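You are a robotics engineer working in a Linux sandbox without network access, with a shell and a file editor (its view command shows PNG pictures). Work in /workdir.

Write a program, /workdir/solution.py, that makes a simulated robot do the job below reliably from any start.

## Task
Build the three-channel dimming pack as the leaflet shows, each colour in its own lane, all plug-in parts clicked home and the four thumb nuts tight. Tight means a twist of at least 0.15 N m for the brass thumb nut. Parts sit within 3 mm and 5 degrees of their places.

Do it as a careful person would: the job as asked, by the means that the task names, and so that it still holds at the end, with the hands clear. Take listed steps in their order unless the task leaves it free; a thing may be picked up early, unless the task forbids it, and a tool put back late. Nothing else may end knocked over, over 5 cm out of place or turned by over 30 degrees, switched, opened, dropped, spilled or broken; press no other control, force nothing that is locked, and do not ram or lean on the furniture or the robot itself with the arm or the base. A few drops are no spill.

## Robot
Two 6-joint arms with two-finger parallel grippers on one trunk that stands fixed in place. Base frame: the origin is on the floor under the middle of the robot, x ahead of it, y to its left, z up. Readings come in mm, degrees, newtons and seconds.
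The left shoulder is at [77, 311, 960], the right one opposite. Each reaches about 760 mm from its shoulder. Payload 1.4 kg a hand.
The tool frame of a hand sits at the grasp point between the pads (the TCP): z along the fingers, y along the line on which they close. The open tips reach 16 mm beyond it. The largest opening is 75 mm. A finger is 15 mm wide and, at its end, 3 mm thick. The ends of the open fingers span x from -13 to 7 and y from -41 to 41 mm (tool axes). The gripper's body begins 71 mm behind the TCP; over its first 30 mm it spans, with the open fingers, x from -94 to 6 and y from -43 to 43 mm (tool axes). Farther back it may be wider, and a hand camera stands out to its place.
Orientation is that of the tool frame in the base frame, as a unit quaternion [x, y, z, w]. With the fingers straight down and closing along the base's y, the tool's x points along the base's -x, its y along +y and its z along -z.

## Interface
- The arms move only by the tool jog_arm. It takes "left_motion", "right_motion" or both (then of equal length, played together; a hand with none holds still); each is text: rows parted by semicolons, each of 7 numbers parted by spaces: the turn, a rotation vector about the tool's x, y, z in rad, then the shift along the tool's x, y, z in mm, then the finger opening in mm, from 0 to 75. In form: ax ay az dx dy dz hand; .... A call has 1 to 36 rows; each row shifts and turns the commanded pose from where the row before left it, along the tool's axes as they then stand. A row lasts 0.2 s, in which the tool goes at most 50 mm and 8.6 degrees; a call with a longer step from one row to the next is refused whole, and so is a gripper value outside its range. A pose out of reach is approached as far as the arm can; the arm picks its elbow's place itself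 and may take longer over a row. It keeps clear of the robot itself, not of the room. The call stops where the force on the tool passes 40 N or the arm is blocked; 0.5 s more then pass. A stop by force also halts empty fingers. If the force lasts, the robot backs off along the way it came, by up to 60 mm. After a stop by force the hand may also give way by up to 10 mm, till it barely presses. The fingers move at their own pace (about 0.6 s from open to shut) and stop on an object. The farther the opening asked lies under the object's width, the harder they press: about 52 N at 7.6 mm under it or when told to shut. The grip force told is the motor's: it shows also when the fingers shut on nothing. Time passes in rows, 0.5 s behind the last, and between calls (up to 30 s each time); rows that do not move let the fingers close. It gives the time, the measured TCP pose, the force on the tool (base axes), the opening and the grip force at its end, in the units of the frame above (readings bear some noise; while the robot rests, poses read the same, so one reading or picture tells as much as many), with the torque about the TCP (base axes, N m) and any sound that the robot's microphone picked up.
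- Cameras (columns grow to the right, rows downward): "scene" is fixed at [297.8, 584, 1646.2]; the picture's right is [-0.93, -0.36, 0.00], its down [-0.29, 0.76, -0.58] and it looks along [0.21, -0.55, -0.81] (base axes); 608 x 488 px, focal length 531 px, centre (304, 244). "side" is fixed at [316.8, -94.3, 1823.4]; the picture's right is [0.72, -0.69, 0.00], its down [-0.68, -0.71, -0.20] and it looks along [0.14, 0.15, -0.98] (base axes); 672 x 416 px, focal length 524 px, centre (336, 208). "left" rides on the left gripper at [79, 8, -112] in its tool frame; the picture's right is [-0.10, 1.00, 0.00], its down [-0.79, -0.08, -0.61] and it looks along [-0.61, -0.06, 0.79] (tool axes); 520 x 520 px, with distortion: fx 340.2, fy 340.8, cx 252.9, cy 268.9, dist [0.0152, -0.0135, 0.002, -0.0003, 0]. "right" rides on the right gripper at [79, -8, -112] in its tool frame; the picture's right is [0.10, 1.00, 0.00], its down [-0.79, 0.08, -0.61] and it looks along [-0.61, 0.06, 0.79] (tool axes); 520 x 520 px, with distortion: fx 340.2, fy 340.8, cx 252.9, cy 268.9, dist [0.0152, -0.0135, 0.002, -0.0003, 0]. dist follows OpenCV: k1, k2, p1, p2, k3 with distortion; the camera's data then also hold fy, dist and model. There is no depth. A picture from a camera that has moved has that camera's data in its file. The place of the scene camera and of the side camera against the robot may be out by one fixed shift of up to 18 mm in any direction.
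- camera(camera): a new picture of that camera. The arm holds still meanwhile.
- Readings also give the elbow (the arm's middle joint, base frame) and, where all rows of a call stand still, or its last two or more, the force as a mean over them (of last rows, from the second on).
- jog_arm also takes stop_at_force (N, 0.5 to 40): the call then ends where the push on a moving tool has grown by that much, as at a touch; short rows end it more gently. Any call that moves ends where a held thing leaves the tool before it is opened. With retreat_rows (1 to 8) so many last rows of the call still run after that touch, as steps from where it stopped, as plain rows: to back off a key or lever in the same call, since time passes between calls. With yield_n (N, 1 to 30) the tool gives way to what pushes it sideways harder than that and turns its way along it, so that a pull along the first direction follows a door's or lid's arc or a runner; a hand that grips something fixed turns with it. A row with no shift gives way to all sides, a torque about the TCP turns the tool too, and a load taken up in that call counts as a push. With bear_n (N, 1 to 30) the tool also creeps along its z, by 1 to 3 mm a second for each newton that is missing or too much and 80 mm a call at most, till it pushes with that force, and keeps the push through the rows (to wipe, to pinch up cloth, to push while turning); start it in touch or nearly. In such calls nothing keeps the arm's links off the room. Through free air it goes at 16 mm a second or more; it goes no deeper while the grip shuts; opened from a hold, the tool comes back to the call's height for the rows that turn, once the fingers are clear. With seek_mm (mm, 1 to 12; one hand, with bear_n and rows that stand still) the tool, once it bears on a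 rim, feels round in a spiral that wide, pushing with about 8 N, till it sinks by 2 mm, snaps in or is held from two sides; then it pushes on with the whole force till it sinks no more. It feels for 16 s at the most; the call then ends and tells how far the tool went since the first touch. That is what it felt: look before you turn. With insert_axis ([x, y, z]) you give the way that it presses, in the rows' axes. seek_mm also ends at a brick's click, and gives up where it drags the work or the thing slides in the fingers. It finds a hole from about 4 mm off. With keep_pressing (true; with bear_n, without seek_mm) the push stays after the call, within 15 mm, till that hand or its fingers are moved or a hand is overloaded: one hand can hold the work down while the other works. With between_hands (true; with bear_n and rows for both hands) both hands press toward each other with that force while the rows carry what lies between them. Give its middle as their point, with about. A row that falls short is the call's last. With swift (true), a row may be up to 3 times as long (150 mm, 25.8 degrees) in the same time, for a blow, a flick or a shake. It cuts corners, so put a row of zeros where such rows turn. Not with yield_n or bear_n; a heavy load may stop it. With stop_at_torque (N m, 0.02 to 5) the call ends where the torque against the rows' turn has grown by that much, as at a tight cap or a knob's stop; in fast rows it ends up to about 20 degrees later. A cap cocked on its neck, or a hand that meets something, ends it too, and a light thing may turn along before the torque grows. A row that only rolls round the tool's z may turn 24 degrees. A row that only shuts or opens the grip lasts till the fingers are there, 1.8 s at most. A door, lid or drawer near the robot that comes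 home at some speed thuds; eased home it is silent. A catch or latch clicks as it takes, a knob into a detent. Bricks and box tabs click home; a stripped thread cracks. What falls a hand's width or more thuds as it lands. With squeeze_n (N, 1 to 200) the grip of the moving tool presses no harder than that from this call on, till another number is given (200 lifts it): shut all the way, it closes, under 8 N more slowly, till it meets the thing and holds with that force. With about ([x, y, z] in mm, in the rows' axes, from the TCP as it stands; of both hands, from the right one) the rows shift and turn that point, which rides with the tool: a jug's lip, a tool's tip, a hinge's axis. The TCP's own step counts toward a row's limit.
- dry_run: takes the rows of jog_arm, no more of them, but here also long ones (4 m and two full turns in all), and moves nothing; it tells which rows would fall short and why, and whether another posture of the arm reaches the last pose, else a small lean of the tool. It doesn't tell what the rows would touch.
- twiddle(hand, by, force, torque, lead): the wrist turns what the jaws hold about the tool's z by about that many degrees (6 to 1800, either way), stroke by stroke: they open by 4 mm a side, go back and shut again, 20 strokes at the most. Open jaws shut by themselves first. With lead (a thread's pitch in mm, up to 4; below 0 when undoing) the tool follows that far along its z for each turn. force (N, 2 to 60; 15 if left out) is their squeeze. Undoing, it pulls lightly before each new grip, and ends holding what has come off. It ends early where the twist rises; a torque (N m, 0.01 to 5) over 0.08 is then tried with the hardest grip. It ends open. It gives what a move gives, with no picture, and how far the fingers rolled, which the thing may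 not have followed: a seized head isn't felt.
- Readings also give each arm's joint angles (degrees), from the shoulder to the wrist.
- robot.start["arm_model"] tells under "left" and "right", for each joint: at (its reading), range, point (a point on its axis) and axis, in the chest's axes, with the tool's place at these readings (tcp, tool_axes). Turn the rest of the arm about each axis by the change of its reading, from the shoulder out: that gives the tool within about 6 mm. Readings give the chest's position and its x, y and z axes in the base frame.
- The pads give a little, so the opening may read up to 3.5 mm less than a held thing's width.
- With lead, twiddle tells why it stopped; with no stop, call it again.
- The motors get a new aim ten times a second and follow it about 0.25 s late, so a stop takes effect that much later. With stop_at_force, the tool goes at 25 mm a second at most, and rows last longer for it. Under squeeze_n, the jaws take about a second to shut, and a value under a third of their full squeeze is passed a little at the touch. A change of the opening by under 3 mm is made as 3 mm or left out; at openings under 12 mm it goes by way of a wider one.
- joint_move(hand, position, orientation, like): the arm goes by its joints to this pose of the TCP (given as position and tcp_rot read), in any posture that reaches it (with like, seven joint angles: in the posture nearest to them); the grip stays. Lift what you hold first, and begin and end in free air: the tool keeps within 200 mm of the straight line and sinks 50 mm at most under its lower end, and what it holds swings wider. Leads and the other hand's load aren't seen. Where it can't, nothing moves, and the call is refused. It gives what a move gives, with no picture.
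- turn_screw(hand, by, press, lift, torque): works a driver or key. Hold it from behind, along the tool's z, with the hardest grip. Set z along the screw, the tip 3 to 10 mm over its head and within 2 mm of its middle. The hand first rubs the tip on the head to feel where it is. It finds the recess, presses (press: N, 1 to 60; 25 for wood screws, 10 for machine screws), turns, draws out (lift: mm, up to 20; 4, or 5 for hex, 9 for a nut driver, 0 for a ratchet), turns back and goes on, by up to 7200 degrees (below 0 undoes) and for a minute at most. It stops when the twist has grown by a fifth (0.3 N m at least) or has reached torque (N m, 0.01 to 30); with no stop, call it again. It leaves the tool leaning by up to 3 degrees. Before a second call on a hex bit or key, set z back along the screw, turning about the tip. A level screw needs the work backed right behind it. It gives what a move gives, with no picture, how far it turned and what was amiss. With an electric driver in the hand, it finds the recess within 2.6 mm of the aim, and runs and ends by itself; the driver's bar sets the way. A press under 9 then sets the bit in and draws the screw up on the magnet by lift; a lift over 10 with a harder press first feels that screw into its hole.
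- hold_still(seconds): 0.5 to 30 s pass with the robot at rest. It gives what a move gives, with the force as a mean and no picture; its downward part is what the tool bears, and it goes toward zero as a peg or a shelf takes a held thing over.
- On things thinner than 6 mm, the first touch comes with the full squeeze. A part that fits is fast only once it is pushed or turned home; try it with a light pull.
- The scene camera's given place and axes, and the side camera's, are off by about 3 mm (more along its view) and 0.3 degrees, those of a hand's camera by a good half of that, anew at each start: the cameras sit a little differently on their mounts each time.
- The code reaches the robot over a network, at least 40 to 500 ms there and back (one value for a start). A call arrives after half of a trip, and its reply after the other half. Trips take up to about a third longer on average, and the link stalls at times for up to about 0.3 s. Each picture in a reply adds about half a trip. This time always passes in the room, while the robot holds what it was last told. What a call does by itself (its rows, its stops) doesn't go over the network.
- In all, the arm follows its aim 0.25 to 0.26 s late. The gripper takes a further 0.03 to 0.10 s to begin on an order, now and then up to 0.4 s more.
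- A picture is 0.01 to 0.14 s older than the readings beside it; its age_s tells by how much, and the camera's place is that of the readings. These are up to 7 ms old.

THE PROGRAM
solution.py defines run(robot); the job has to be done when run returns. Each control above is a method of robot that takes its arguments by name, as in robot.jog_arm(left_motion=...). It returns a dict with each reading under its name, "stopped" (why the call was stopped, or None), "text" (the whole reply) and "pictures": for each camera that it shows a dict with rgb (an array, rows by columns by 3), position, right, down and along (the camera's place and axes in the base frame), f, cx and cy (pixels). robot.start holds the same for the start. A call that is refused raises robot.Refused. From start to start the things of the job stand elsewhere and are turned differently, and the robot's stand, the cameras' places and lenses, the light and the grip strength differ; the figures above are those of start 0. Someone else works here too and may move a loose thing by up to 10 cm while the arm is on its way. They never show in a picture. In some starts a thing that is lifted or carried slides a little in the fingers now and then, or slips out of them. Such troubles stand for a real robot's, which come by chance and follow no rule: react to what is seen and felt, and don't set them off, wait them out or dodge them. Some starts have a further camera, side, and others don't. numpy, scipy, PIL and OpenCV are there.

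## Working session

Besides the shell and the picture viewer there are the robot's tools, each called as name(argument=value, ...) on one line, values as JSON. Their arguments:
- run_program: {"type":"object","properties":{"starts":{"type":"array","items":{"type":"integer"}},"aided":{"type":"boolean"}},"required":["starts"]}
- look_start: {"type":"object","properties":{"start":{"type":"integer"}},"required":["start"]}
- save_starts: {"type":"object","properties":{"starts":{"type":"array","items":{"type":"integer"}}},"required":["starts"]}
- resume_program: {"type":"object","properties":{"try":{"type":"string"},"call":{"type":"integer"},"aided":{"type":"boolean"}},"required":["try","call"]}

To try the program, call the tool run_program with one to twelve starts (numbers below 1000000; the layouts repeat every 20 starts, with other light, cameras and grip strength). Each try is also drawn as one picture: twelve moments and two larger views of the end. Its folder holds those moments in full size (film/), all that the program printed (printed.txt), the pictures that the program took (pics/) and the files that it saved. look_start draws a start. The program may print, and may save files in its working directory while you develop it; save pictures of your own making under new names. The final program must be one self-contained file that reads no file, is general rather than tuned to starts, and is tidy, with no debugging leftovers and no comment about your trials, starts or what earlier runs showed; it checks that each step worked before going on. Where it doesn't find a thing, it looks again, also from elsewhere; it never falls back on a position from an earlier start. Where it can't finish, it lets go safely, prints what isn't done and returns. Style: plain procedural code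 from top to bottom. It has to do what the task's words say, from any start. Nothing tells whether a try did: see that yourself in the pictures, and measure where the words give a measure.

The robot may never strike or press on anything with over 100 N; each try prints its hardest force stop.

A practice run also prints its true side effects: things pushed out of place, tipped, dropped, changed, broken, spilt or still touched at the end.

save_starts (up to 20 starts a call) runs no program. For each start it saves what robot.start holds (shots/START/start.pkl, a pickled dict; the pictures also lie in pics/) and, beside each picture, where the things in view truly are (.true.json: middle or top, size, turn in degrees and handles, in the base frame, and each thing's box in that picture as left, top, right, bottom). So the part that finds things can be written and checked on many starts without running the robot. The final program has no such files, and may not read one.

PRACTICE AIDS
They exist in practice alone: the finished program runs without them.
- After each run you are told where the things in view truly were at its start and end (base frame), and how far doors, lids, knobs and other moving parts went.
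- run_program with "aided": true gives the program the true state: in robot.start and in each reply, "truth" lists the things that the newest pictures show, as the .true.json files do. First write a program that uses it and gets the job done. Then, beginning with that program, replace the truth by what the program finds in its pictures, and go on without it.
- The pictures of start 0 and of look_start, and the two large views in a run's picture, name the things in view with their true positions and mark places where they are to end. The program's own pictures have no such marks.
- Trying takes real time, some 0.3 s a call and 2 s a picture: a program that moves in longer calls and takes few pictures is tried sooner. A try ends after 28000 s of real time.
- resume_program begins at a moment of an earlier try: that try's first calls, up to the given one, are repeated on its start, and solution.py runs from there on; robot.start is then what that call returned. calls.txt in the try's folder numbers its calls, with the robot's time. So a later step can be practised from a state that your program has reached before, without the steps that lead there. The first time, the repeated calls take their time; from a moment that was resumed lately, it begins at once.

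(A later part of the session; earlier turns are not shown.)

```bash
cd /workdir; cat src/10_head* src/20_arm* src/30_motion*
```

```text
"""Builds the three-channel dimming pack.

The hand cameras do the measuring. Sightings of the fixed case calibrate each arm, shape models fitted to the
pictures give the pose of every part, and a small search finds grasps (with regrasps on the mat where a part lies
the wrong way). Lengths are in mm and angles in radians; poses are 4 x 4 matrices in the base frame.
"""
import itertools
import math

import cv2
import numpy as np
from scipy.optimize import least_squares
from scipy.spatial import ConvexHull
from scipy.spatial.transform import Rotation

DEG = math.pi / 180
UP = np.array([0., 0., 1.])
DOWN = np.diag([-1., 1., -1.])
HANDS = ('left', 'right')

state = {}


class Trouble(Exception):
    """A step did not go as planned."""


# ---------------------------------------------------------------------------------------------------- geometry

def about(axis, angle):
    """Rotation about a coordinate axis (0, 1 or 2); the angle may be an array."""
    i, j = (axis + 1) % 3, (axis + 2) % 3
    turn = np.zeros(np.shape(angle) + (3, 3))
    turn[..., axis, axis] = 1
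    turn[..., i, i] = turn[..., j, j] = np.cos(angle)
    turn[..., j, i] = np.sin(angle)
    turn[..., i, j] = -np.sin(angle)
    return turn


def rotation(vector):
    return Rotation.from_rotvec(np.array(vector, float)).as_matrix()


def rotation_vector(turn):
    return Rotation.from_matrix(turn).as_rotvec()


def frame(position=(0, 0, 0), turn=np.eye(3)):
    position = np.asarray(position, float)
    pose = np.zeros(np.broadcast_shapes(position.shape[:-1], turn.shape[:-2]) + (4, 4))
    pose[..., :3, :3], pose[..., :3, 3], pose[..., 3, 3] = turn, position, 1
    return pose


def inverse(pose):
    back = np.swapaxes(pose[..., :3, :3], -1, -2)
    return frame(-(back @ pose[..., :3, 3:])[..., 0], back)


def carry(pose, points):
    """Points given in a frame, seen from outside it."""
    return np.asarray(points, float) @ np.swapaxes(pose[..., :3, :3], -1, -2) + pose[..., None, :3, 3]


def nudged(pose, step):
    """The pose shifted by step[:3] and turned about its own origin by step[3:], both in outer axes."""
    step = np.asarray(step, float)
    return frame(pose[..., :3, 3] + step[..., :3], rotation(step[..., 3:]) @ pose[..., :3, :3])


def step_between(start, end):
    """The step for which nudged(start, step) is end."""
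    turn = rotation_vector(end[..., :3, :3] @ np.swapaxes(start[..., :3, :3], -1, -2))
    return np.concatenate([end[..., :3, 3] - start[..., :3, 3], turn], -1)


def raised(pose, height):
    return frame(pose[..., :3, 3] + np.multiply.outer(height, UP), pose[..., :3, :3])


def unit(vector):
    return vector / np.maximum(np.linalg.norm(vector, axis=-1, keepdims=True), 1e-9)


def spread(shift, turn):
    """Covariance of a step, from its deviations in mm and degrees."""
    return np.diag(np.r_[np.ones(3) * shift, np.ones(3) * turn * DEG] ** 2)


def tool_turn(yaw, tilt):
    """Fingers down, then leaned forward (camera low) by tilt and turned about the vertical by yaw."""
    return about(2, yaw) @ about(1, -tilt) @ DOWN


# ---------------------------------------------------------------------------------------------------- arm model

SHOULDER = {'left': np.array([60., 300., 960.]), 'right': np.array([60., -300., 960.])}
SHOULDER_OFFSET, UPPER_ARM, FOREARM, WRIST_LINK = 20., 264., np.array([245., 0., 60.]), 74.
WRIST_TO_TCP = np.array([44., 0., 166.3])
JOINT_LOW = np.array([-140, -87, -61, -177, -86, -117]) * DEG
JOINT_HIGH = np.array([140, 117, 84, -3, 86, 117]) * DEG
STIFFNESS = np.array([80., 80., 80., 10., 10., 10.]) * 1000
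FRICTION = np.array([.28, .45, .3, .3, .3, .35]) * DEG
BACKLASH = .13 * DEG
LINK_WEIGHTS = np.array([12., 9., 4.5, 4., 7.])


def arm_chain(hand, joints):
    """Tool pose, a point on each joint axis, and the axes. At zero the upper arm stands and the fingers hang."""
    swing = about(2, joints[..., 0])
    upper, fore, wrist = (swing @ about(1, joints[..., 1:k].sum(-1)) for k in (2, 3, 4))
    bent = wrist @ about(0, joints[..., 4])
    turn = bent @ about(2, joints[..., 5]) @ DOWN
    shoulder = SHOULDER[hand] + SHOULDER_OFFSET * swing[..., 0]
    elbow = shoulder + UPPER_ARM * upper[..., 2]
    knuckle = elbow + fore @ FOREARM
    centre = knuckle - WRIST_LINK * wrist[..., 2]
    points = np.stack([SHOULDER[hand] + 0 * shoulder, shoulder, elbow, knuckle, centre, centre], -2)
    axes = np.stack([swing[..., 2], swing[..., 1], swing[..., 1], swing[..., 1], wrist[..., 0], bent[..., 2]], -2)
    return frame(centre + turn @ WRIST_TO_TCP, turn), points, axes


def arm_pose(hand, joints):
    return arm_chain(hand, joints)[0]


def arm_joints(hand, pose, least_bend=1.):
    """Joints for a tool pose. A pose beyond reach is drawn in towards the shoulder, at its own height."""
    centre = pose[..., :3, 3] - pose[..., :3, :3] @ WRIST_TO_TCP - SHOULDER[hand]
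    swing = np.arctan2(centre[..., 1], centre[..., 0])
    rest = about(2, -swing) @ pose[..., :3, :3] @ DOWN
    pitch = np.arctan2(rest[..., 0, 2], rest[..., 2, 2])
    out = np.hypot(centre[..., 0], centre[..., 1]) - SHOULDER_OFFSET + WRIST_LINK * np.sin(pitch)
    up = centre[..., 2] + WRIST_LINK * np.cos(pitch)
    length, crook = np.linalg.norm(FOREARM), math.atan2(FOREARM[0], FOREARM[2])
    cosine = (out ** 2 + up ** 2 - UPPER_ARM ** 2 - length ** 2) / (2 * UPPER_ARM * length)
    bend = np.arccos(np.clip(cosine, -1, math.cos(least_bend * DEG)))
    along, across = UPPER_ARM + length * np.cos(bend), length * np.sin(bend)
    lean = np.arccos(np.clip(up / np.hypot(along, across), -1, 1)) - np.arctan2(across, along)
    return np.stack([swing, lean, bend - crook, pitch - lean - bend + crook, -np.arcsin(np.clip(rest[..., 1, 2], -1, 1)),
                     np.arctan2(rest[..., 1, 0], rest[..., 1, 1])], -1)


def arm_jacobian(hand, joints, point=None):
    """Step of a point on the tool (the TCP by default) for each radian of each joint."""
    pose, points, axes = arm_chain(hand, joints)
    point = pose[:3, 3] if point is None else point
    return np.vstack([np.cross(axes, point - points).T, axes.T])


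def gravity_torques(hand, joints):
    pose, points, axes = arm_chain(hand, joints)
    gripper = carry(pose, [[-44, 0, -90]])
    masses = np.concatenate([(points[..., 1:4, :] + points[..., 2:5, :]) / 2, points[..., 5:, :], gripper], -2)
    borne = (np.arange(5) >= np.arange(6)[:, None] - 1) * LINK_WEIGHTS
    levers = borne @ masses - borne.sum(1)[:, None] * points
    return (np.cross(levers, -UP) * axes).sum(-1) / 1000


def joint_errors(hand, joints, terms=None):
    """How far the joints truly lie from their readings: an offset and a sag under gravity."""
    terms = state[hand]['terms'] if terms is None else terms
    return terms[:6] + terms[6:12] * gravity_torques(hand, joints)


def camera_mount(hand, terms=None):
    terms = state[hand]['terms'] if terms is None else terms
    return nudged(state[hand]['mount'], terms[12:18])


def true_pose(hand, joints, terms=None):
    terms = state[hand]['terms'] if terms is None else terms
    return frame(terms[18:]) @ arm_pose(hand, joints + joint_errors(hand, joints, terms))


def readings_for(hand, pose):
    """The joint readings at which the tool truly has this pose."""
    joints = arm_joints(hand, frame(-state[hand]['terms'][18:]) @ pose, 18.)
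    return np.clip(joints - joint_errors(hand, joints - joint_errors(hand, joints)), JOINT_LOW, JOINT_HIGH)


def joint_slack(hand, pose):
    """The least room, in degrees, that any joint has left at a pose; negative where it can't be reached."""
    true = arm_joints(hand, frame(-state[hand]['terms'][18:]) @ pose)
    read = true - joint_errors(hand, true)
    return np.minimum(np.minimum(read - JOINT_LOW, JOINT_HIGH - read).min(-1), true[..., 2] - JOINT_LOW[2] - 3 * DEG) / DEG


# ---------------------------------------------------------------------------------------------------- moving

def reading(hand, name):
    return state['reply'][f'{hand}_{name}']


def read_pose(hand):
    return frame(reading(hand, 'position'), Rotation.from_quat(reading(hand, 'tcp_rot')).as_matrix())


def read_joints(hand):
    """The joints as read, but for the first: it bears no weight, so its link trails the motor by the backlash."""
    return np.r_[state[hand]['swing'], arm_joints(hand, read_pose(hand))[1:]]


def take_reply(reply):
    state['reply'] = reply
    for hand in HANDS:
        motor = arm_joints(hand, read_pose(hand))[0]
        state[hand]['swing'] = np.clip(state[hand].get('swing', motor), motor - BACKLASH, motor + BACKLASH)


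def tool_pose(hand):
    return true_pose(hand, read_joints(hand))


def heard(sound):
    return sound in state['reply']['text'].lower()


def play(hand, aims, gaps=None, **options):
    """Commands one joint aim a row. Tells whether the rows ran through."""
    arm = state[hand]
    gaps = [arm['gap']] * len(aims) if gaps is None else gaps
    poses = arm_pose(hand, np.vstack([arm['aim'], np.clip(aims, JOINT_LOW, JOINT_HIGH)]))
    steps = inverse(poses[:-1]) @ poses[1:]
    rows = [' '.join(f'{value:.5f}' for value in (*rotation_vector(step[:3, :3]), *step[:3, 3], gap))
            for step, gap in zip(steps, gaps)]
    for first in range(0, len(rows), 36):
        take_reply(state['robot'].jog_arm(**{hand + '_motion': '; '.join(rows[first:first + 36])}, **options))
        if state['reply']['stopped']:
            arm.update(aim=np.clip(read_joints(hand), JOINT_LOW, JOINT_HIGH), gap=gaps[first], anchored=False)
            return False
    arm.update(aim=arm_joints(hand, poses[-1]), gap=gaps[-1])
    return True


def paced(hand, corners, pace=1.):
    """Rows through joint aims, eased in and out, at a share of the top speed."""
    corners = np.clip(corners, JOINT_LOW, JOINT_HIGH)
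    fine = np.vstack([np.linspace(a, b, 12, endpoint=False) for a, b in zip(corners, corners[1:])] + [corners[-1]])
    poses = arm_pose(hand, fine)
    steps = step_between(poses[:-1], poses[1:])
    effort = np.maximum(np.linalg.norm(steps[:, :3], axis=1) / 46, np.linalg.norm(steps[:, 3:], axis=1) / (8 * DEG))
    clock = np.r_[0, np.cumsum(effort / pace + 1e-9)]
    speeds = np.ones(math.ceil(clock[-1] + 1))
    speeds[[0, -1]] = .5
    marks = np.cumsum(speeds) / speeds.sum() * clock[-1]
    return np.column_stack([np.interp(marks, clock, column) for column in fine.T])


def straight(hand, start, end):
    """Joint readings along a straight line of the tool."""
    step = step_between(start, end)
    count = math.ceil(max(np.linalg.norm(step[:3]) / 12, np.linalg.norm(step[3:]) / (4 * DEG), 1))
    return readings_for(hand, nudged(start, np.linspace(0, 1, count + 1)[1:, None] * step))


def follow(hand, corners, pace=1., gap=None):
    """Takes the arm through joint readings, aiming past them by its droop and friction."""
    arm = state[hand]
    corners = np.vstack([read_joints(hand), corners])
    drag, aims = arm['aim'] - corners[0] - arm['droop'], [arm['aim']]
    for before, after in zip(corners, corners[1:]):
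        share = np.minimum(np.abs(after - before) / (.15 * DEG), 1)
        drag = (1 - share) * np.clip(drag, -FRICTION, FRICTION) + share * FRICTION * np.sign(after - before)
        aims.append(after + arm['droop'] + drag)
    rows = paced(hand, aims, pace)
    if not play(hand, rows, None if gap is None else [gap] * len(rows)):
        raise Trouble(f'the {hand} arm was stopped: {state["reply"]["stopped"]}')
    miss = corners[-1] - read_joints(hand)
    if np.abs(miss).max() > 8 * DEG:
        arm.update(aim=np.clip(read_joints(hand), JOINT_LOW, JOINT_HIGH), anchored=False)
        raise Trouble(f'the {hand} arm fell short of its goal')
    arm['droop'] = np.clip(arm['droop'] + .4 * np.clip(miss, -DEG, DEG), -2 * DEG, 2 * DEG)


def anchor(hand):
    """Makes the commanded pose known, in free air."""
    joints = np.clip(read_joints(hand) + state[hand]['droop'], JOINT_LOW + 2 * DEG, JOINT_HIGH - 2 * DEG)
    pose = arm_pose(hand, joints)
    side = 1 if hand == 'left' else -1
    like = np.insert(joints / DEG * [-side, 1, 1, 1, side, side] + [0, 0, 90, 90, 90, 0], 2, 0)
    take_reply(state['robot'].joint_move(hand=hand, position=pose[:3, 3].tolist(), like=like.tolist(),
                                         orientation=Rotation.from_matrix(pose[:3, :3]).as_quat().tolist()))
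    state[hand].update(aim=joints, anchored=True)


def set_gap(hand, gap, **options):
    """Moves the fingers and gives the opening that they reach."""
    play(hand, [state[hand]['aim']], [float(np.clip(gap, 0, 75))], **options)
    return reading(hand, 'finger_gap')
```

```bash
cd /workdir; cat src/40_shapes* src/45_models* src/50_vision*
```

```text
# ---------------------------------------------------------------------------------------------------- shapes

def rectangle(length, width, z, x=0., y=0.):
    """Corners of a level rectangle that is length long in x and width wide in y."""
    return np.array([[x + i * length / 2, y + j * width / 2, z] for i, j in ((1, 1), (-1, 1), (-1, -1), (1, -1))])


def circle(radius, z, x=0., y=0., count=20):
    angles = np.arange(count) * 2 * math.pi / count
    return np.column_stack([x + radius * np.cos(angles), y + radius * np.sin(angles), np.full(count, float(z))])


def block(length, width, bottom, top, x=0., y=0.):
    return np.vstack([rectangle(length, width, bottom, x, y), rectangle(length, width, top, x, y)])


def drum(radius, bottom, top, x=0., y=0., count=20):
    return np.vstack([circle(radius, bottom, x, y, count), circle(radius, top, x, y, count)])


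def loop(points):
    return np.vstack([points, points[:1]])


def make_shape(solids, lines=(), screens=(), spacing=3.):
    """A model from convex solids (whose edges show), drawn lines, and convex screens (which only hide things)."""
    planes, first, edges = [], [], []
    for index, points in enumerate([*solids, *screens]):
        hull = ConvexHull(points)
        first.append(len(planes))
        planes.extend(np.unique(hull.equations.round(4), axis=0))
        for face, others in enumerate(hull.neighbors if index < len(solids) else []):
            for other in others[others > face]:
                normals = hull.equations[[face, other], :3]
                ends = points[np.intersect1d(hull.simplices[face], hull.simplices[other])]
                if normals[0] @ normals[1] < .9995:
                    edges.append((*ends, normals if normals[0] @ normals[1] > .75 else np.zeros((2, 3))))
    edges += [(a, b, np.zeros((2, 3))) for line in lines for a, b in zip(line, line[1:])]
    samples = []
    for a, b, normals in edges:
        count = max(1, round(np.linalg.norm(b - a) / spacing))
        samples += [(a + (b - a) * (k + .5) / count, unit(b - a), normals) for k in range(count)]
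    at, along, sides = (np.array(column) for column in zip(*samples))
    return dict(solids=[*solids, *screens], corners=np.vstack([*solids, *screens]), planes=np.array(planes),
                first=first, at=at, along=along, sides=sides)


def blocks_sight(shape, pose, eye, points, swell):
    """Which of the points the shape, swollen by so many mm, hides from the eye."""
    eye, points = (eye - pose[:3, 3]) @ pose[:3, :3], (points - pose[:3, 3]) @ pose[:3, :3]
    normals = shape['planes'][:, :3]
    rates = (points - eye) @ normals.T + 1e-9
    shares = (swell - shape['planes'][:, 3] - normals @ eye) / rates
    enter = np.maximum.reduceat(np.where(rates < 0, shares, 0), shape['first'], 1)
    leave = np.minimum.reduceat(np.where(rates > 0, shares, 1), shape['first'], 1)
    return (np.maximum(enter, 0) < np.minimum(leave, 1)).any(1)


# ---------------------------------------------------------------------------------------------------- the kit

LANES = (62., 0., -62.)
STUDS = [(x, y) for x in (53., -53.) for y in (103., -103.)]
SOCKETS = {'outlet': (37., 28., 34.), 'fuse': (1., 12., 24.), 'dimmer': (-35., 30., 36.)}
BOARD_Z, RIM, STUD_TOP, POST, CASE_FOOT, MAT_DROP, TABLE_DROP = 761., 26.3, 36.3, 6.8, 5., 10., 21.


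def case_shape():
    """The open case. Its origin is the middle of the board; x points away from the dimmers' side."""
    lines, screens = [], []
    for side in (-1, 1):
        screens += [block(2.7, 232, -CASE_FOOT, RIM, x=side * 64.65), block(132, 2.7, -CASE_FOOT, RIM, y=side * 114.65)]
        for inset, z in ((.1, RIM), (2.75, RIM), (4.3, 0), (.1, -CASE_FOOT)):
            lines += [np.array([[side * (66 - inset), y, z] for y in (-108, 108)]),
                      np.array([[x, side * (116 - inset), z] for x in (-58, 58)])]
    for (x, length, width), y in itertools.product(SOCKETS.values(), LANES):
        lines += [loop(rectangle(length + 2 * out, width + 2 * out, z, x, y))
                  for out, z in ((.25, 0), (.25, 4.7), (1.75, 6.8), (3.4, 6.8), (3.4, 0))]
        for side in (-1, 1):
            screens += [np.vstack([block(3.1, width + 6.8, 0, 4.7, x + side * (length / 2 + 1.85), y),
                                   rectangle(1.6, width + 6.8, 6.8, x + side * (length / 2 + 2.6), y)]),
                        np.vstack([block(length + 6.8, 3.1, 0, 4.7, x, y + side * (width / 2 + 1.85)),
                                   rectangle(length + 6.8, 1.6, 6.8, x, y + side * (width / 2 + 2.6))])]
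    screens += [drum(radius, 0, top, x, y, 6) for x, y in STUDS for radius, top in ((5.5, RIM), (3.3, STUD_TOP))]
    return make_shape([], lines, screens, 5.)


FINGER = np.array([[14.5, -5, 2.6], [12, -8, 2.8], [4, -15, 3.7], [-3, -23, 4.9], [-10, -32, 6.2], [-18, -43, 9],
                   [-29, -62, 13.6], [-38, -96, 17.3], [-71, -96, 25]])
FINGER_EDGE = 6.5


def finger_slices(gap):
    """Both fingers as convex slices; FINGER holds a height, how far the blade reaches back there, and its thickness."""
    return [np.array([[x, side * (gap / 2 + y), z] for z, back, thick in pair for x in (FINGER_EDGE, back)
                      for y in (0, thick)]) for side in (-1, 1) for pair in zip(FINGER, FINGER[1:])]


def gripper_shape(gap):
    if ('gripper', gap) not in state:
        state['gripper', gap] = make_shape([block(104, 104, -130, -69, x=-44)], screens=finger_slices(gap), spacing=99)
    return state['gripper', gap]


def plate_shape():
    """The face plate. Its origin is the middle of its top."""
    solids, lines = [block(132, 232, -3, 0)], [loop(circle(3.7, 0, x, y, 12)) for x, y in STUDS]
    for y in LANES:
        lines += [loop(circle(radius, 0, -35, y, count)) for radius, count in ((20.2, 32), (16.65, 32), (4.3, 12))]
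        lines += [loop(rectangle(30, 36, 0, 37, y))]
        solids += [np.vstack([drum(5, 0, POST - .8, 1, y), circle(4.2, POST, 1, y)])]
    return make_shape(solids, lines, [block(52, 6.2, 0, 28, 7, y) for y in (-31, 31)], 4.)


def kind(colours, size, solids, lines=(), marks=(), body=1, round_body=False):
    """A kind of part, centred on its body. Marks are spots that stand out on its top or bottom face."""
    return dict(colours=colours, size=np.array(size, float), shape=make_shape(solids, lines, spacing=2.),
                body=np.vstack(solids[:body]), marks=np.array(marks, float).reshape(-1, 3), round=round_body)


LANE_COLOURS = ('red', 'green', 'blue')
COLOURS = (*LANE_COLOURS, 'yellow', 'white')
CASE, PLATE = case_shape(), plate_shape()
KINDS = {
    'outlet': kind(['white'], (28, 34, 32), [block(27.8, 33.8, -16, 16)],
                   [loop(rectangle(8.9, 2.3, 16, 0, y)) for y in (-6.3, 6.3)], [(0, -6.3, 16), (0, 6.3, 16)]),
    'fuse': kind(['yellow'], (12, 24, 22), [block(11.6, 23.7, -10.85, 10.85)], marks=[(0, -7, 11.2), (0, 7, 11.2)]),
    'dimmer': kind(LANE_COLOURS, (30, 36, 24), [block(29.5, 35.5, -11.8, 11.8), drum(3, 11.8, 33.5)], marks=[(0, 0, 14)]),
    'nut': kind(['yellow'], (24, 24, 9), [drum(11.9, -4.5, 4.5, count=28), drum(7.1, -8.5, -4.5)],
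                [loop(circle(3.9, z, count=12)) for z in (-8.5, 4.5)], [(0, 0, 4.5), (0, 0, -8.5)], 2, True),
    'lens': kind(LANE_COLOURS, (17, 17, 8), [np.vstack([circle(8.3, -4)] + [
        circle(8.3 * math.cos(angle), 4 + 5.6 * math.sin(angle)) for angle in np.arange(0, 90, 20) * DEG])], round_body=True),
    'knob': kind(LANE_COLOURS, (26, 26, 18), [drum(13, -9, 9, count=28)], marks=[(0, 0, -9)], round_body=True),
}
# ---------------------------------------------------------------------------------------------------- pictures

VIEW_SHIFT = 1.6


def picture_pose(picture):
    turn = Rotation.from_matrix(np.column_stack([picture['right'], picture['down'], picture['along']])).as_matrix()
    return frame(picture['position'], turn)


def make_view(picture, hand=None):
    smooth = cv2.GaussianBlur(picture['rgb'].astype(np.float32), (0, 0), .7)
    view = dict(image=smooth.round().astype(np.uint8),
                slopes=[cv2.Scharr(smooth, -1, *way).round().astype(np.int16) for way in ((1, 0), (0, 1))],
                focal=np.array([picture['f'], picture.get('fy', picture['f'])]), hand=hand, camera=picture_pose(picture),
                centre=np.array([picture['cx'], picture['cy']]), lens=np.array(picture.get('dist', [0.] * 5), float))
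    if hand:
        view.update(joints=read_joints(hand), gap=reading(hand, 'finger_gap'))
        place_view(view)
    return view


def place_view(view):
    """Sets a hand camera's view where the present calibration puts it."""
    view['tool'] = true_pose(view['hand'], view['joints'])
    view['camera'] = view['tool'] @ camera_mount(view['hand'])


def look(camera):
    return make_view(state['robot'].camera(camera=camera)['pictures'][camera], camera if camera in HANDS else None)


def project(view, points):
    local = (points - view['camera'][:3, 3]) @ view['camera'][:3, :3]
    flat = local[..., :2] / np.maximum(local[..., 2:], 1)
    k1, k2, p1, p2, _ = view['lens']
    square = np.minimum((flat ** 2).sum(-1, keepdims=True), 2)
    bent = flat * (1 + k1 * square + k2 * square ** 2 + 2 * flat @ [[p2], [p1]]) + square * [p2, p1]
    return bent * view['focal'] + view['centre']


def rays(view, pixels):
    lens = np.array([[view['focal'][0], 0, view['centre'][0]], [0, view['focal'][1], view['centre'][1]], [0, 0, 1]])
    flat = cv2.undistortPoints(np.array(pixels, float).reshape(-1, 1, 2), lens, view['lens']).reshape(-1, 2)
    return unit(np.column_stack([flat, np.ones(len(flat))]) @ view['camera'][:3, :3].T)


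def on_level(view, pixels, z):
    ways = rays(view, pixels)
    return view['camera'][:3, 3] + ways * (z - view['camera'][2, 3]) / np.minimum(ways[:, 2:], -.02)


def sample(image, pixels):
    """Picture values at an array of pixel positions."""
    flat = np.asarray(pixels, np.float32).reshape(-1, pixels.shape[-2], 2)
    values = cv2.remap(image, flat, None, cv2.INTER_CUBIC, borderMode=cv2.BORDER_REPLICATE)
    return values.astype(np.float32).reshape(pixels.shape[:-1] + image.shape[2:])


def in_sight(view, points, blockers=(), swell=1.):
    """Which points lie in the picture, behind neither the hand nor one of the (shape, pose) blockers."""
    pixels = project(view, points)
    seen = ((pixels > 3) & (pixels < np.array(view['image'].shape[1::-1]) - 4)).all(-1)
    if view['hand']:
        blockers = [*blockers, (gripper_shape(round(view['gap'])), view['tool'])]
    for shape, pose in blockers:
        seen[seen] = ~blocks_sight(shape, pose, view['camera'][:3, 3], points[seen], swell)
    return seen


def edge_evidence(view, shape, pose, blockers, reach):
    """For each visible edge sample: how a step of the pose moves it, and the picture's edges near it."""
    eye, axes = view['camera'][:3, 3], view['camera'][:3, :3]
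    facing = (shape['sides'] * (carry(inverse(pose), [eye]) - shape['at'])[:, None]).sum(-1)
    index = np.flatnonzero(facing[:, 0] * facing[:, 1] <= 0)
    at, along = carry(pose, shape['at'][index]), shape['along'][index] @ pose[:3, :3].T
    seen = (np.abs((unit(at - eye) * along).sum(1)) < .96) & in_sight(view, at, blockers)
    seen[seen] = ~blocks_sight(shape, pose, eye, at[seen], -.12)
    if seen.sum() < 6:
        return None
    at, along, index = at[seen], along[seen], index[seen]
    pixels = project(view, at)
    tangent = unit(project(view, at + along) - pixels)
    normal = tangent[:, ::-1] * [1, -1]
    offsets = np.arange(-reach - .5, reach + .6, .5)
    probes = pixels[:, None] + normal[:, None] * offsets[:, None]
    slopes = np.stack([sample(slope, probes) for slope in view['slopes']], -1) / 32
    across, lengthwise = (np.linalg.norm((slopes * way[:, None, None]).sum(-1), axis=-1) for way in (normal, tangent))
    left, middle, right = across[:, :-2], across[:, 1:-1], across[:, 2:]
    strength = np.where((middle > left) & (middle >= right), np.maximum(middle - 1.5 * lengthwise[:, 1:-1], 0), 0)
    peaks = offsets[1:-1] + .25 * (left - right) / np.minimum(left - 2 * middle + right, -1e-6)
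    best = np.argsort(-strength, 1)[:, :2 + int(reach / 3)]
    strength, peaks = np.take_along_axis(strength, best, 1), np.take_along_axis(np.clip(peaks, -99, 99), best, 1)
    local = (at - eye) @ axes
    pull = np.column_stack([normal, -(normal * local[:, :2]).sum(1) / local[:, 2]]) / local[:, 2:] @ axes.T
    pull *= view['focal'][0]
    return np.hstack([pull, np.cross(at - pose[:3, 3], pull)]), peaks, strength ** 2 / (strength ** 2 + 25), index


def fit_edges(views, shape, pose, prior, blockers=(), reaches=(8, 3), tries=1, guess=None):
    """The pose, near the given one, at which the shape's edges fall on the pictures' edges.

    Gives a dict with the pose, the information that the pictures hold on it, the number of samples in sight and the
    share of them that match. Each of several views may be a little shifted; the dict holds these shifts, too.
    """
    start, pose, extra = pose, pose if guess is None else guess, 3 * len(views) * (len(views) > 1)
    firmness = np.diag(np.r_[np.zeros(6), np.full(extra, VIEW_SHIFT ** -2)])
    firmness[:6, :6] = np.linalg.inv(prior)
    for stage, reach in enumerate(reaches):
        found = [(k, edge_evidence(view, shape, pose, blockers, reach)) for k, view in enumerate(views)]
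        found = [(k, *evidence) for k, evidence in found if evidence]
        if not found:
            return dict(pose=start, information=np.zeros((6, 6)), count=0, match=0., shifts=np.zeros((len(views), 3)))
        moves = np.vstack([np.hstack([move, np.kron(np.arange(extra // 3) == k, move[:, :3])]) for k, move, *_ in found])
        peaks, weights = (np.vstack([entry[column] for entry in found]) for column in (2, 3))
        home = np.r_[step_between(pose, start), np.zeros(extra)]
        steps = np.zeros((tries if stage == 0 else 1, 6 + extra))
        steps[1:, :6] = np.random.default_rng(0).multivariate_normal(np.zeros(6), prior, len(steps) - 1)
        worth = min(1, 60 * len(found) / len(moves))
        for blur in np.geomspace(reach / (3 if len(steps) > 1 else 2), .6, 9):
            belief = weights * np.exp(-.5 * ((peaks - (steps @ moves.T)[..., None]) / blur) ** 2)
            total = belief.sum(-1) + 1e-9
            trust = total / (total + .15) * worth / max(blur / 2, .4) ** 2
            information = moves.T @ (trust[..., None] * moves)
            wanted = (trust * (belief * peaks).sum(-1) / total) @ moves + firmness @ home
            steps = np.linalg.solve(information + firmness, wanted[..., None])[..., 0]
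        best = np.argmax(worth * np.log(total + .15).sum(1) - .5 * ((steps - home) @ firmness * (steps - home)).sum(1))
        pose = nudged(pose, steps[best, :6])
    return dict(pose=pose, information=information[best, :6, :6], count=len(moves),
                match=float(np.minimum(total[best] / .6, 1).mean()),
                shifts=steps[best, 6:].reshape(-1, 3) if extra else np.zeros((1, 3)))
```

```bash
cd /workdir; cat src/55_room* src/60_calib*
```

```text
# ---------------------------------------------------------------------------------------------------- finding a way

MAP_CORNER, MAP_SIZE = np.array([0., -900.]), (1000, 1700)
HEADROOM = 62.
TABLE = block(700, 1200, -99, -TABLE_DROP, 100)
MAT = block(310, 758, -TABLE_DROP, -MAT_DROP, -45.5, -8)
SURROUNDINGS = [block(900, 200, -99, 900, 0, -690), block(300, 300, -99, 40, 210, 585),
                *(block(100, 480, -99, 60 * k - 20, 145 + 20 * k, -10) for k in range(1, 7))]


def hand_points(gap):
    """Points on the outside of the gripper, its camera and the wrist, in the tool frame."""
    lengths = np.r_[0, np.cumsum(np.linalg.norm(np.diff(FINGER[:, :2], axis=0), axis=1))]
    back = np.column_stack([np.interp(np.arange(0, lengths[-1] - 15, 6), lengths, column) for column in FINGER.T])
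    front = [(z, FINGER_EDGE, np.interp(-z, -FINGER[:, 0], FINGER[:, 2])) for z in np.arange(FINGER[0, 0], -70, -7)]
    fingers = [[x, side * (gap / 2 + y), z] for z, x, thick in [*back, *front] for side in (-1, 1) for y in (0, thick)]
    body = [[x, y, z] for x in (-98, 10) for y in np.linspace(-48, 48, 7) for z in (-68, -100)]
    camera = [[x, y, z] for x, z in ((90, -100), (104, -118), (70, -114), (50, -116), (28, -116)) for y in (-20, -7, 7, 20)]
    return np.vstack([fingers, body, camera, circle(45, -170, -44, count=6), circle(45, -250, -44, count=6)])


def height_map(things, swell=2):
    """The top of everything over each mm of the floor plan, for (solids, pose) pairs on the station."""
    tops = np.full(MAP_SIZE, 600, np.float32)
    placed = [carry(pose, points) for solids, pose in things for points in solids]
    for points in sorted(placed, key=lambda points: points[:, 2].max()):
        outline = cv2.convexHull(np.round((points[:, :2] - MAP_CORNER)[:, ::-1] * 8).astype(np.int32))
        cv2.fillConvexPoly(tops, outline, float(points[:, 2].max()), shift=3)
    return cv2.dilate(tops, cv2.getStructuringElement(cv2.MORPH_ELLIPSE, (2 * swell + 1,) * 2))


def clearance(tops, poses, points):
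    """How high the points of each pose stay over the map."""
    placed = carry(poses, points)
    cells = np.clip(np.rint(placed[..., :2] - MAP_CORNER).astype(int), 0, np.array(MAP_SIZE) - 1)
    return (placed[..., 2] - tops[cells[..., 0], cells[..., 1]]).min(-1)


def fixtures():
    """What stays where it is: table, mat, wall, cloth, leaflet and case."""
    if 'case' not in state:
        return [([TABLE], frame([500, 0, BOARD_Z]))]
    return [([TABLE, MAT, *SURROUNDINGS], state['station']), ([block(132, 232, -9, 0), *CASE['solids']], state['case'])]


def obstacles(without=()):
    return fixtures() + [(part['shape']['solids'], part['pose']) for part in state['parts']
                         if not any(part is other for other in without)]


def moving_points(hand):
    """The gripper with what it holds."""
    points, held = hand_points(state[hand]['gap']), state[hand].get('held')
    return np.vstack([points, carry(held['grip'], held['shape']['corners'])]) if held else points


def overhead(pose, points):
    """The pose, lifted where needed so that the points pass over everything on the mat."""
    return raised(pose, max(0., BOARD_Z + HEADROOM - carry(pose, points)[:, 2].min()))


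def travel(hand, goal, gap=None, pace=1.):
    """Takes the tool straight up, across and straight down to the goal."""
    if not state[hand]['anchored']:
        rise(hand)
    start, points = tool_pose(hand), moving_points(hand)
    tops = height_map(obstacles(), 8)
    for extra in (0, 25, 50, 90, 140):
        lift, drop = raised(overhead(start, points), extra), raised(overhead(goal, points), extra)
        across = np.linspace(readings_for(hand, lift), readings_for(hand, drop), 24)
        if clearance(tops, true_pose(hand, across[2:-2]), points).min() > 8:
            break
    follow(hand, np.vstack([straight(hand, start, lift), across, straight(hand, drop, goal)]), pace, gap)


def rise(hand):
    """Lifts the tool clear of the work, and makes its commanded pose known if a stop has lost it."""
    start = tool_pose(hand)
    follow(hand, straight(hand, start, overhead(raised(start, 10.), moving_points(hand))), .5)
    if not state[hand]['anchored']:
        anchor(hand)


def nudge(hand, step, pace=.5):
    """Shifts the commanded pose by a small step, taking up the first joint's backlash."""
    arm = state[hand]
    aim = arm_joints(hand, nudged(arm_pose(hand, arm['aim']), step))
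    swing = aim[0] - arm['aim'][0]
    slack = arm['swing'] - arm_joints(hand, read_pose(hand))[0] + BACKLASH * np.sign(swing)
    aim[0] += slack * min(1, abs(swing) / (.04 * DEG)) ** 2
    if not play(hand, paced(hand, [arm['aim'], aim], pace)):
        raise Trouble(f'the {hand} arm was stopped: {state["reply"]["stopped"]}')


def settle(hand, goal, within=.5, rounds=6):
    """Creeps up on a goal close by. Gives the distance that is left."""
    for attempt in range(rounds + 1):
        error = step_between(tool_pose(hand), goal)
        askew = np.linalg.norm(error[3:]) > .6 * DEG
        if attempt == rounds or np.linalg.norm(error[:3]) < within and not askew:
            return np.linalg.norm(error[:3])
        nudge(hand, np.r_[.9 * error[:3], .8 * askew * error[3:]])


def park(hand):
    side = 1 if hand == 'left' else -1
    pose = frame(SHOULDER[hand] + [205, side * 115, 50], tool_turn(side * 20 * DEG, 0))
    if np.linalg.norm(tool_pose(hand)[:3, 3] - pose[:3, 3]) > 40:
        travel(hand, pose)


def take_turn(hand):
    """Clears the other arm away so that this one can work."""
    park(HANDS[1 - HANDS.index(hand)])


def bearing(hand, point):
    return math.atan2(point[1] - SHOULDER[hand][1], point[0] - SHOULDER[hand][0])


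def viewpoint(hand, target, heading, slant, distance, row=125):
    """The reachable tool pose nearest to the wish that shows the target at a row in the picture's middle."""
    turns, slants, ranges = (grid.ravel() for grid in np.meshgrid(
        np.arange(-180, 180, 10) * DEG, np.arange(-10, 71, 5) * DEG, distance * np.array([1, 1.15, 1.35, 1.6])))
    mount = camera_mount(hand)
    ray = mount[:3, :3] @ unit(np.array([0, (row - 269) / 340, 1]))
    poses = frame(target, tool_turn(heading + turns, slants - math.atan2(-ray[0], ray[2])))
    poses = poses @ frame(-mount[:3, 3] - ranges[:, None] * ray)
    cost = np.abs(turns) * (.3 + math.sin(abs(slant))) + np.abs(slants - slant) + np.log(ranges / distance)
    order = np.argsort(cost)
    order = order[joint_slack(hand, poses[order]) > 4][:200]
    order = order[clearance(height_map(obstacles(), 10), poses[order], moving_points(hand)) > 20]
    order = order[carry(poses[order], moving_points(hand))[..., 2].min(-1) > BOARD_Z + 45]
    return (poses[order[0]], cost[order[0]]) if len(order) else (None, math.inf)


def look_at(hand, target, heading, slant, distance, gap=None):
    """A view of the target, or None if the arm can't get one."""
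    pose = viewpoint(hand, target, heading, slant, distance)[0]
    if pose is None:
        return None
    travel(hand, pose, gap)
    return look(hand)


# ---------------------------------------------------------------------------------------------------- calibration

USUAL_TERMS = np.r_[0, -.65, np.zeros(5), .05, .035, .4, .48, np.zeros(10)] * DEG
TERM_SPREAD = np.r_[np.array([.5, .4, .6, 2.5, 1.5, 3, .005, .015, .02, .08, .08, .005]) * DEG,
                    1.7, 1.2, 1.5, np.full(3, .2 * DEG), 10, 5, 4]
PLAY = np.array([.06, .05, .05, .1, .12, .13]) * DEG


def case_pose(numbers):
    return frame([*numbers[:2], BOARD_Z], about(2, numbers[2]))


def sighting_errors(numbers, hand, joints, seen):
    """Steps from the case to where an arm's sightings put it. The numbers hold both arms' terms and the case's place."""
    terms = numbers[21 * HANDS.index(hand):][:21]
    return step_between(case_pose(numbers[42:]), true_pose(hand, joints, terms) @ camera_mount(hand, terms) @ seen)


def recalibrate():
    """Fits both arms' errors, their cameras' mounts and the place of the case to all sightings."""
    spreads, start = np.r_[TERM_SPREAD, TERM_SPREAD, 100, 100, .3], np.r_[USUAL_TERMS, USUAL_TERMS, state['numbers'][42:]]
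    sightings = {hand: [np.array(column) for column in zip(*state[hand]['sightings'])] for hand in HANDS}

    def misfit(scaled):
        errors = [scaled]
        for hand in HANDS:
            if sightings[hand]:
                joints, seen, weights = sightings[hand]
                errors.append((weights @ sighting_errors(start + scaled * spreads, hand, joints, seen)[..., None]).ravel())
        return np.concatenate(errors)

    best = least_squares(misfit, (state['numbers'] - start) / spreads, loss='soft_l1', f_scale=2., max_nfev=10, ftol=1e-4)
    state['numbers'] = start + best.x * spreads
    state['doubt'] = np.linalg.inv(best.jac.T @ best.jac) * np.outer(spreads, spreads)
    state['left']['terms'], state['right']['terms'] = state['numbers'][:21], state['numbers'][21:42]
    state['case'] = state['station'] = case_pose(state['numbers'][42:])


def play_spread(view, point):
    """Covariance of the step by which the joints' play shifts what a view shows at a point."""
    jacobian = arm_jacobian(view['hand'], view['joints'], point)
    return (jacobian * PLAY ** 2) @ jacobian.T + spread(.25, .04)


def case_spread(view):
    """Covariance of the step by which the case may seem displaced in a view."""
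    seen = inverse(view['camera']) @ state['case']
    nudges = np.eye(45) * 1e-5
    slope = np.array([sighting_errors(state['numbers'] + nudge, view['hand'], view['joints'], seen) for nudge in nudges]) / 1e-5
    return slope.T @ state['doubt'] @ slope + play_spread(view, state['case'][:3, 3])


def note_sighting(view, fit):
    covariance = np.linalg.inv(fit['information'] + np.linalg.inv(spread(30, 10))) + play_spread(view, fit['pose'][:3, 3])
    sightings = state[view['hand']]['sightings']
    sightings.append((view['joints'], inverse(view['camera']) @ fit['pose'], np.linalg.inv(np.linalg.cholesky(covariance))))
    del sightings[20:-25]
    recalibrate()
    place_view(view)


def guess_case(view):
    """Poses that the case may have, judged by the largest green patches."""
    red, green, blue = np.moveaxis(view['image'] + 4., -1, 0)
    mask = cv2.morphologyEx(np.uint8((green > 1.2 * red) & (green > 1.1 * blue)), cv2.MORPH_CLOSE, np.ones((7, 7)))
    outlines = sorted(cv2.findContours(mask, cv2.RETR_EXTERNAL, cv2.CHAIN_APPROX_NONE)[0], key=cv2.contourArea)
    guesses = []
    for outline in outlines[:-4:-1]:
        corners = cv2.boxPoints(cv2.minAreaRect(on_level(view, outline[:, 0], BOARD_Z + RIM / 2)[:, :2].astype(np.float32)))
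        short, long = sorted((corners[1] - corners[0], corners[2] - corners[1]), key=np.linalg.norm)
        if 150 < np.linalg.norm(long) < 300 and 60 < np.linalg.norm(short) < 190:
            guesses.append(frame([*corners.mean(0), BOARD_Z], about(2, math.atan(-long[0] / (long[1] + 1e-9)))))
    return guesses


def sight_case(view, search=False):
    """Fits the case in a view and learns from it. Tells whether it was found."""
    if search:
        fits = [fit_edges([view], CASE, guess, spread((7, 7, 10), (3, 3, 2)), (), (20, 8, 3), 80) for guess in guess_case(view)]
    else:
        prior = 2 * case_spread(view)
        reach = float(np.clip(3 + 4 * np.sqrt(np.trace(prior[:3, :3])), 6, 30).round())
        fits = [fit_edges([view], CASE, state['case'], prior, (), (reach, 6, 3)[reach < 10:], 12 if reach < 10 else 60)]
    fit = max(fits, key=lambda fit: fit['match'], default=None)
    if fit is None or fit['count'] < 300 or fit['match'] < .55:
        return False
    note_sighting(view, fit)
    return True


def find_case():
    """A rough place of the case, from a fixed camera or else from a hand held over the table."""
    for camera in ('scene', 'side'):
        if camera in state['robot'].start['pictures']:
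            for guess in guess_case(look(camera)):
                return guess
    for hand, x, y in itertools.product(HANDS, (500, 380, 620), (0, -150, 150)):
        take_turn(hand)
        view = look_at(hand, [x, y, BOARD_Z], 0., 20 * DEG, 380)
        for guess in guess_case(view) if view else []:
            return guess
    raise Trouble('the case was not found')


def calibrate(hand):
    """Looks at the case from many postures."""
    take_turn(hand)
    greys = []
    for turn, slant, distance in ((0, 15, 340), (0, 20, 270), (-45, 25, 260), (-90, 10, 270), (-30, 50, 300), (0, 62, 360),
                                  (30, 50, 240), (90, 10, 270), (45, 25, 260), (0, 0, 230), (0, 35, 200)):
        middle = state['case'][:3, 3]
        view = look_at(hand, middle, bearing(hand, middle) + turn * DEG, slant * DEG, distance)
        if view and not (state[hand]['sightings'] and sight_case(view)):
            sight_case(view, search=True)
        if view:
            beside = carry(state['case'], np.linspace([-95, -110, -MAT_DROP], [-95, 110, -MAT_DROP], 20))
            greys.extend(sample(view['image'], project(view, beside))[in_sight(view, beside)])
    if len(state[hand]['sightings']) < 5:
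        raise Trouble(f'the {hand} camera could not make out the case')
    state[hand]['grey'] = np.median(greys, 0)


def begin(robot):
    state.clear()
    state.update(robot=robot, reply=robot.start, parts=[], numbers=np.r_[USUAL_TERMS, USUAL_TERMS, np.zeros(3)])
    for hand in HANDS:
        mount = inverse(read_pose(hand)) @ picture_pose(robot.start['pictures'][hand])
        state[hand] = dict(terms=USUAL_TERMS, droop=np.zeros(6), gap=75., mount=mount, sightings=[])
    take_reply(robot.start)
    for hand in HANDS:
        anchor(hand)
        park(hand)
    state['case'] = state['station'] = find_case()
    state['numbers'][42:] = [*state['case'][:2, 3], rotation_vector(state['case'][:3, :3])[2]]
    for hand in HANDS:
        calibrate(hand)
```

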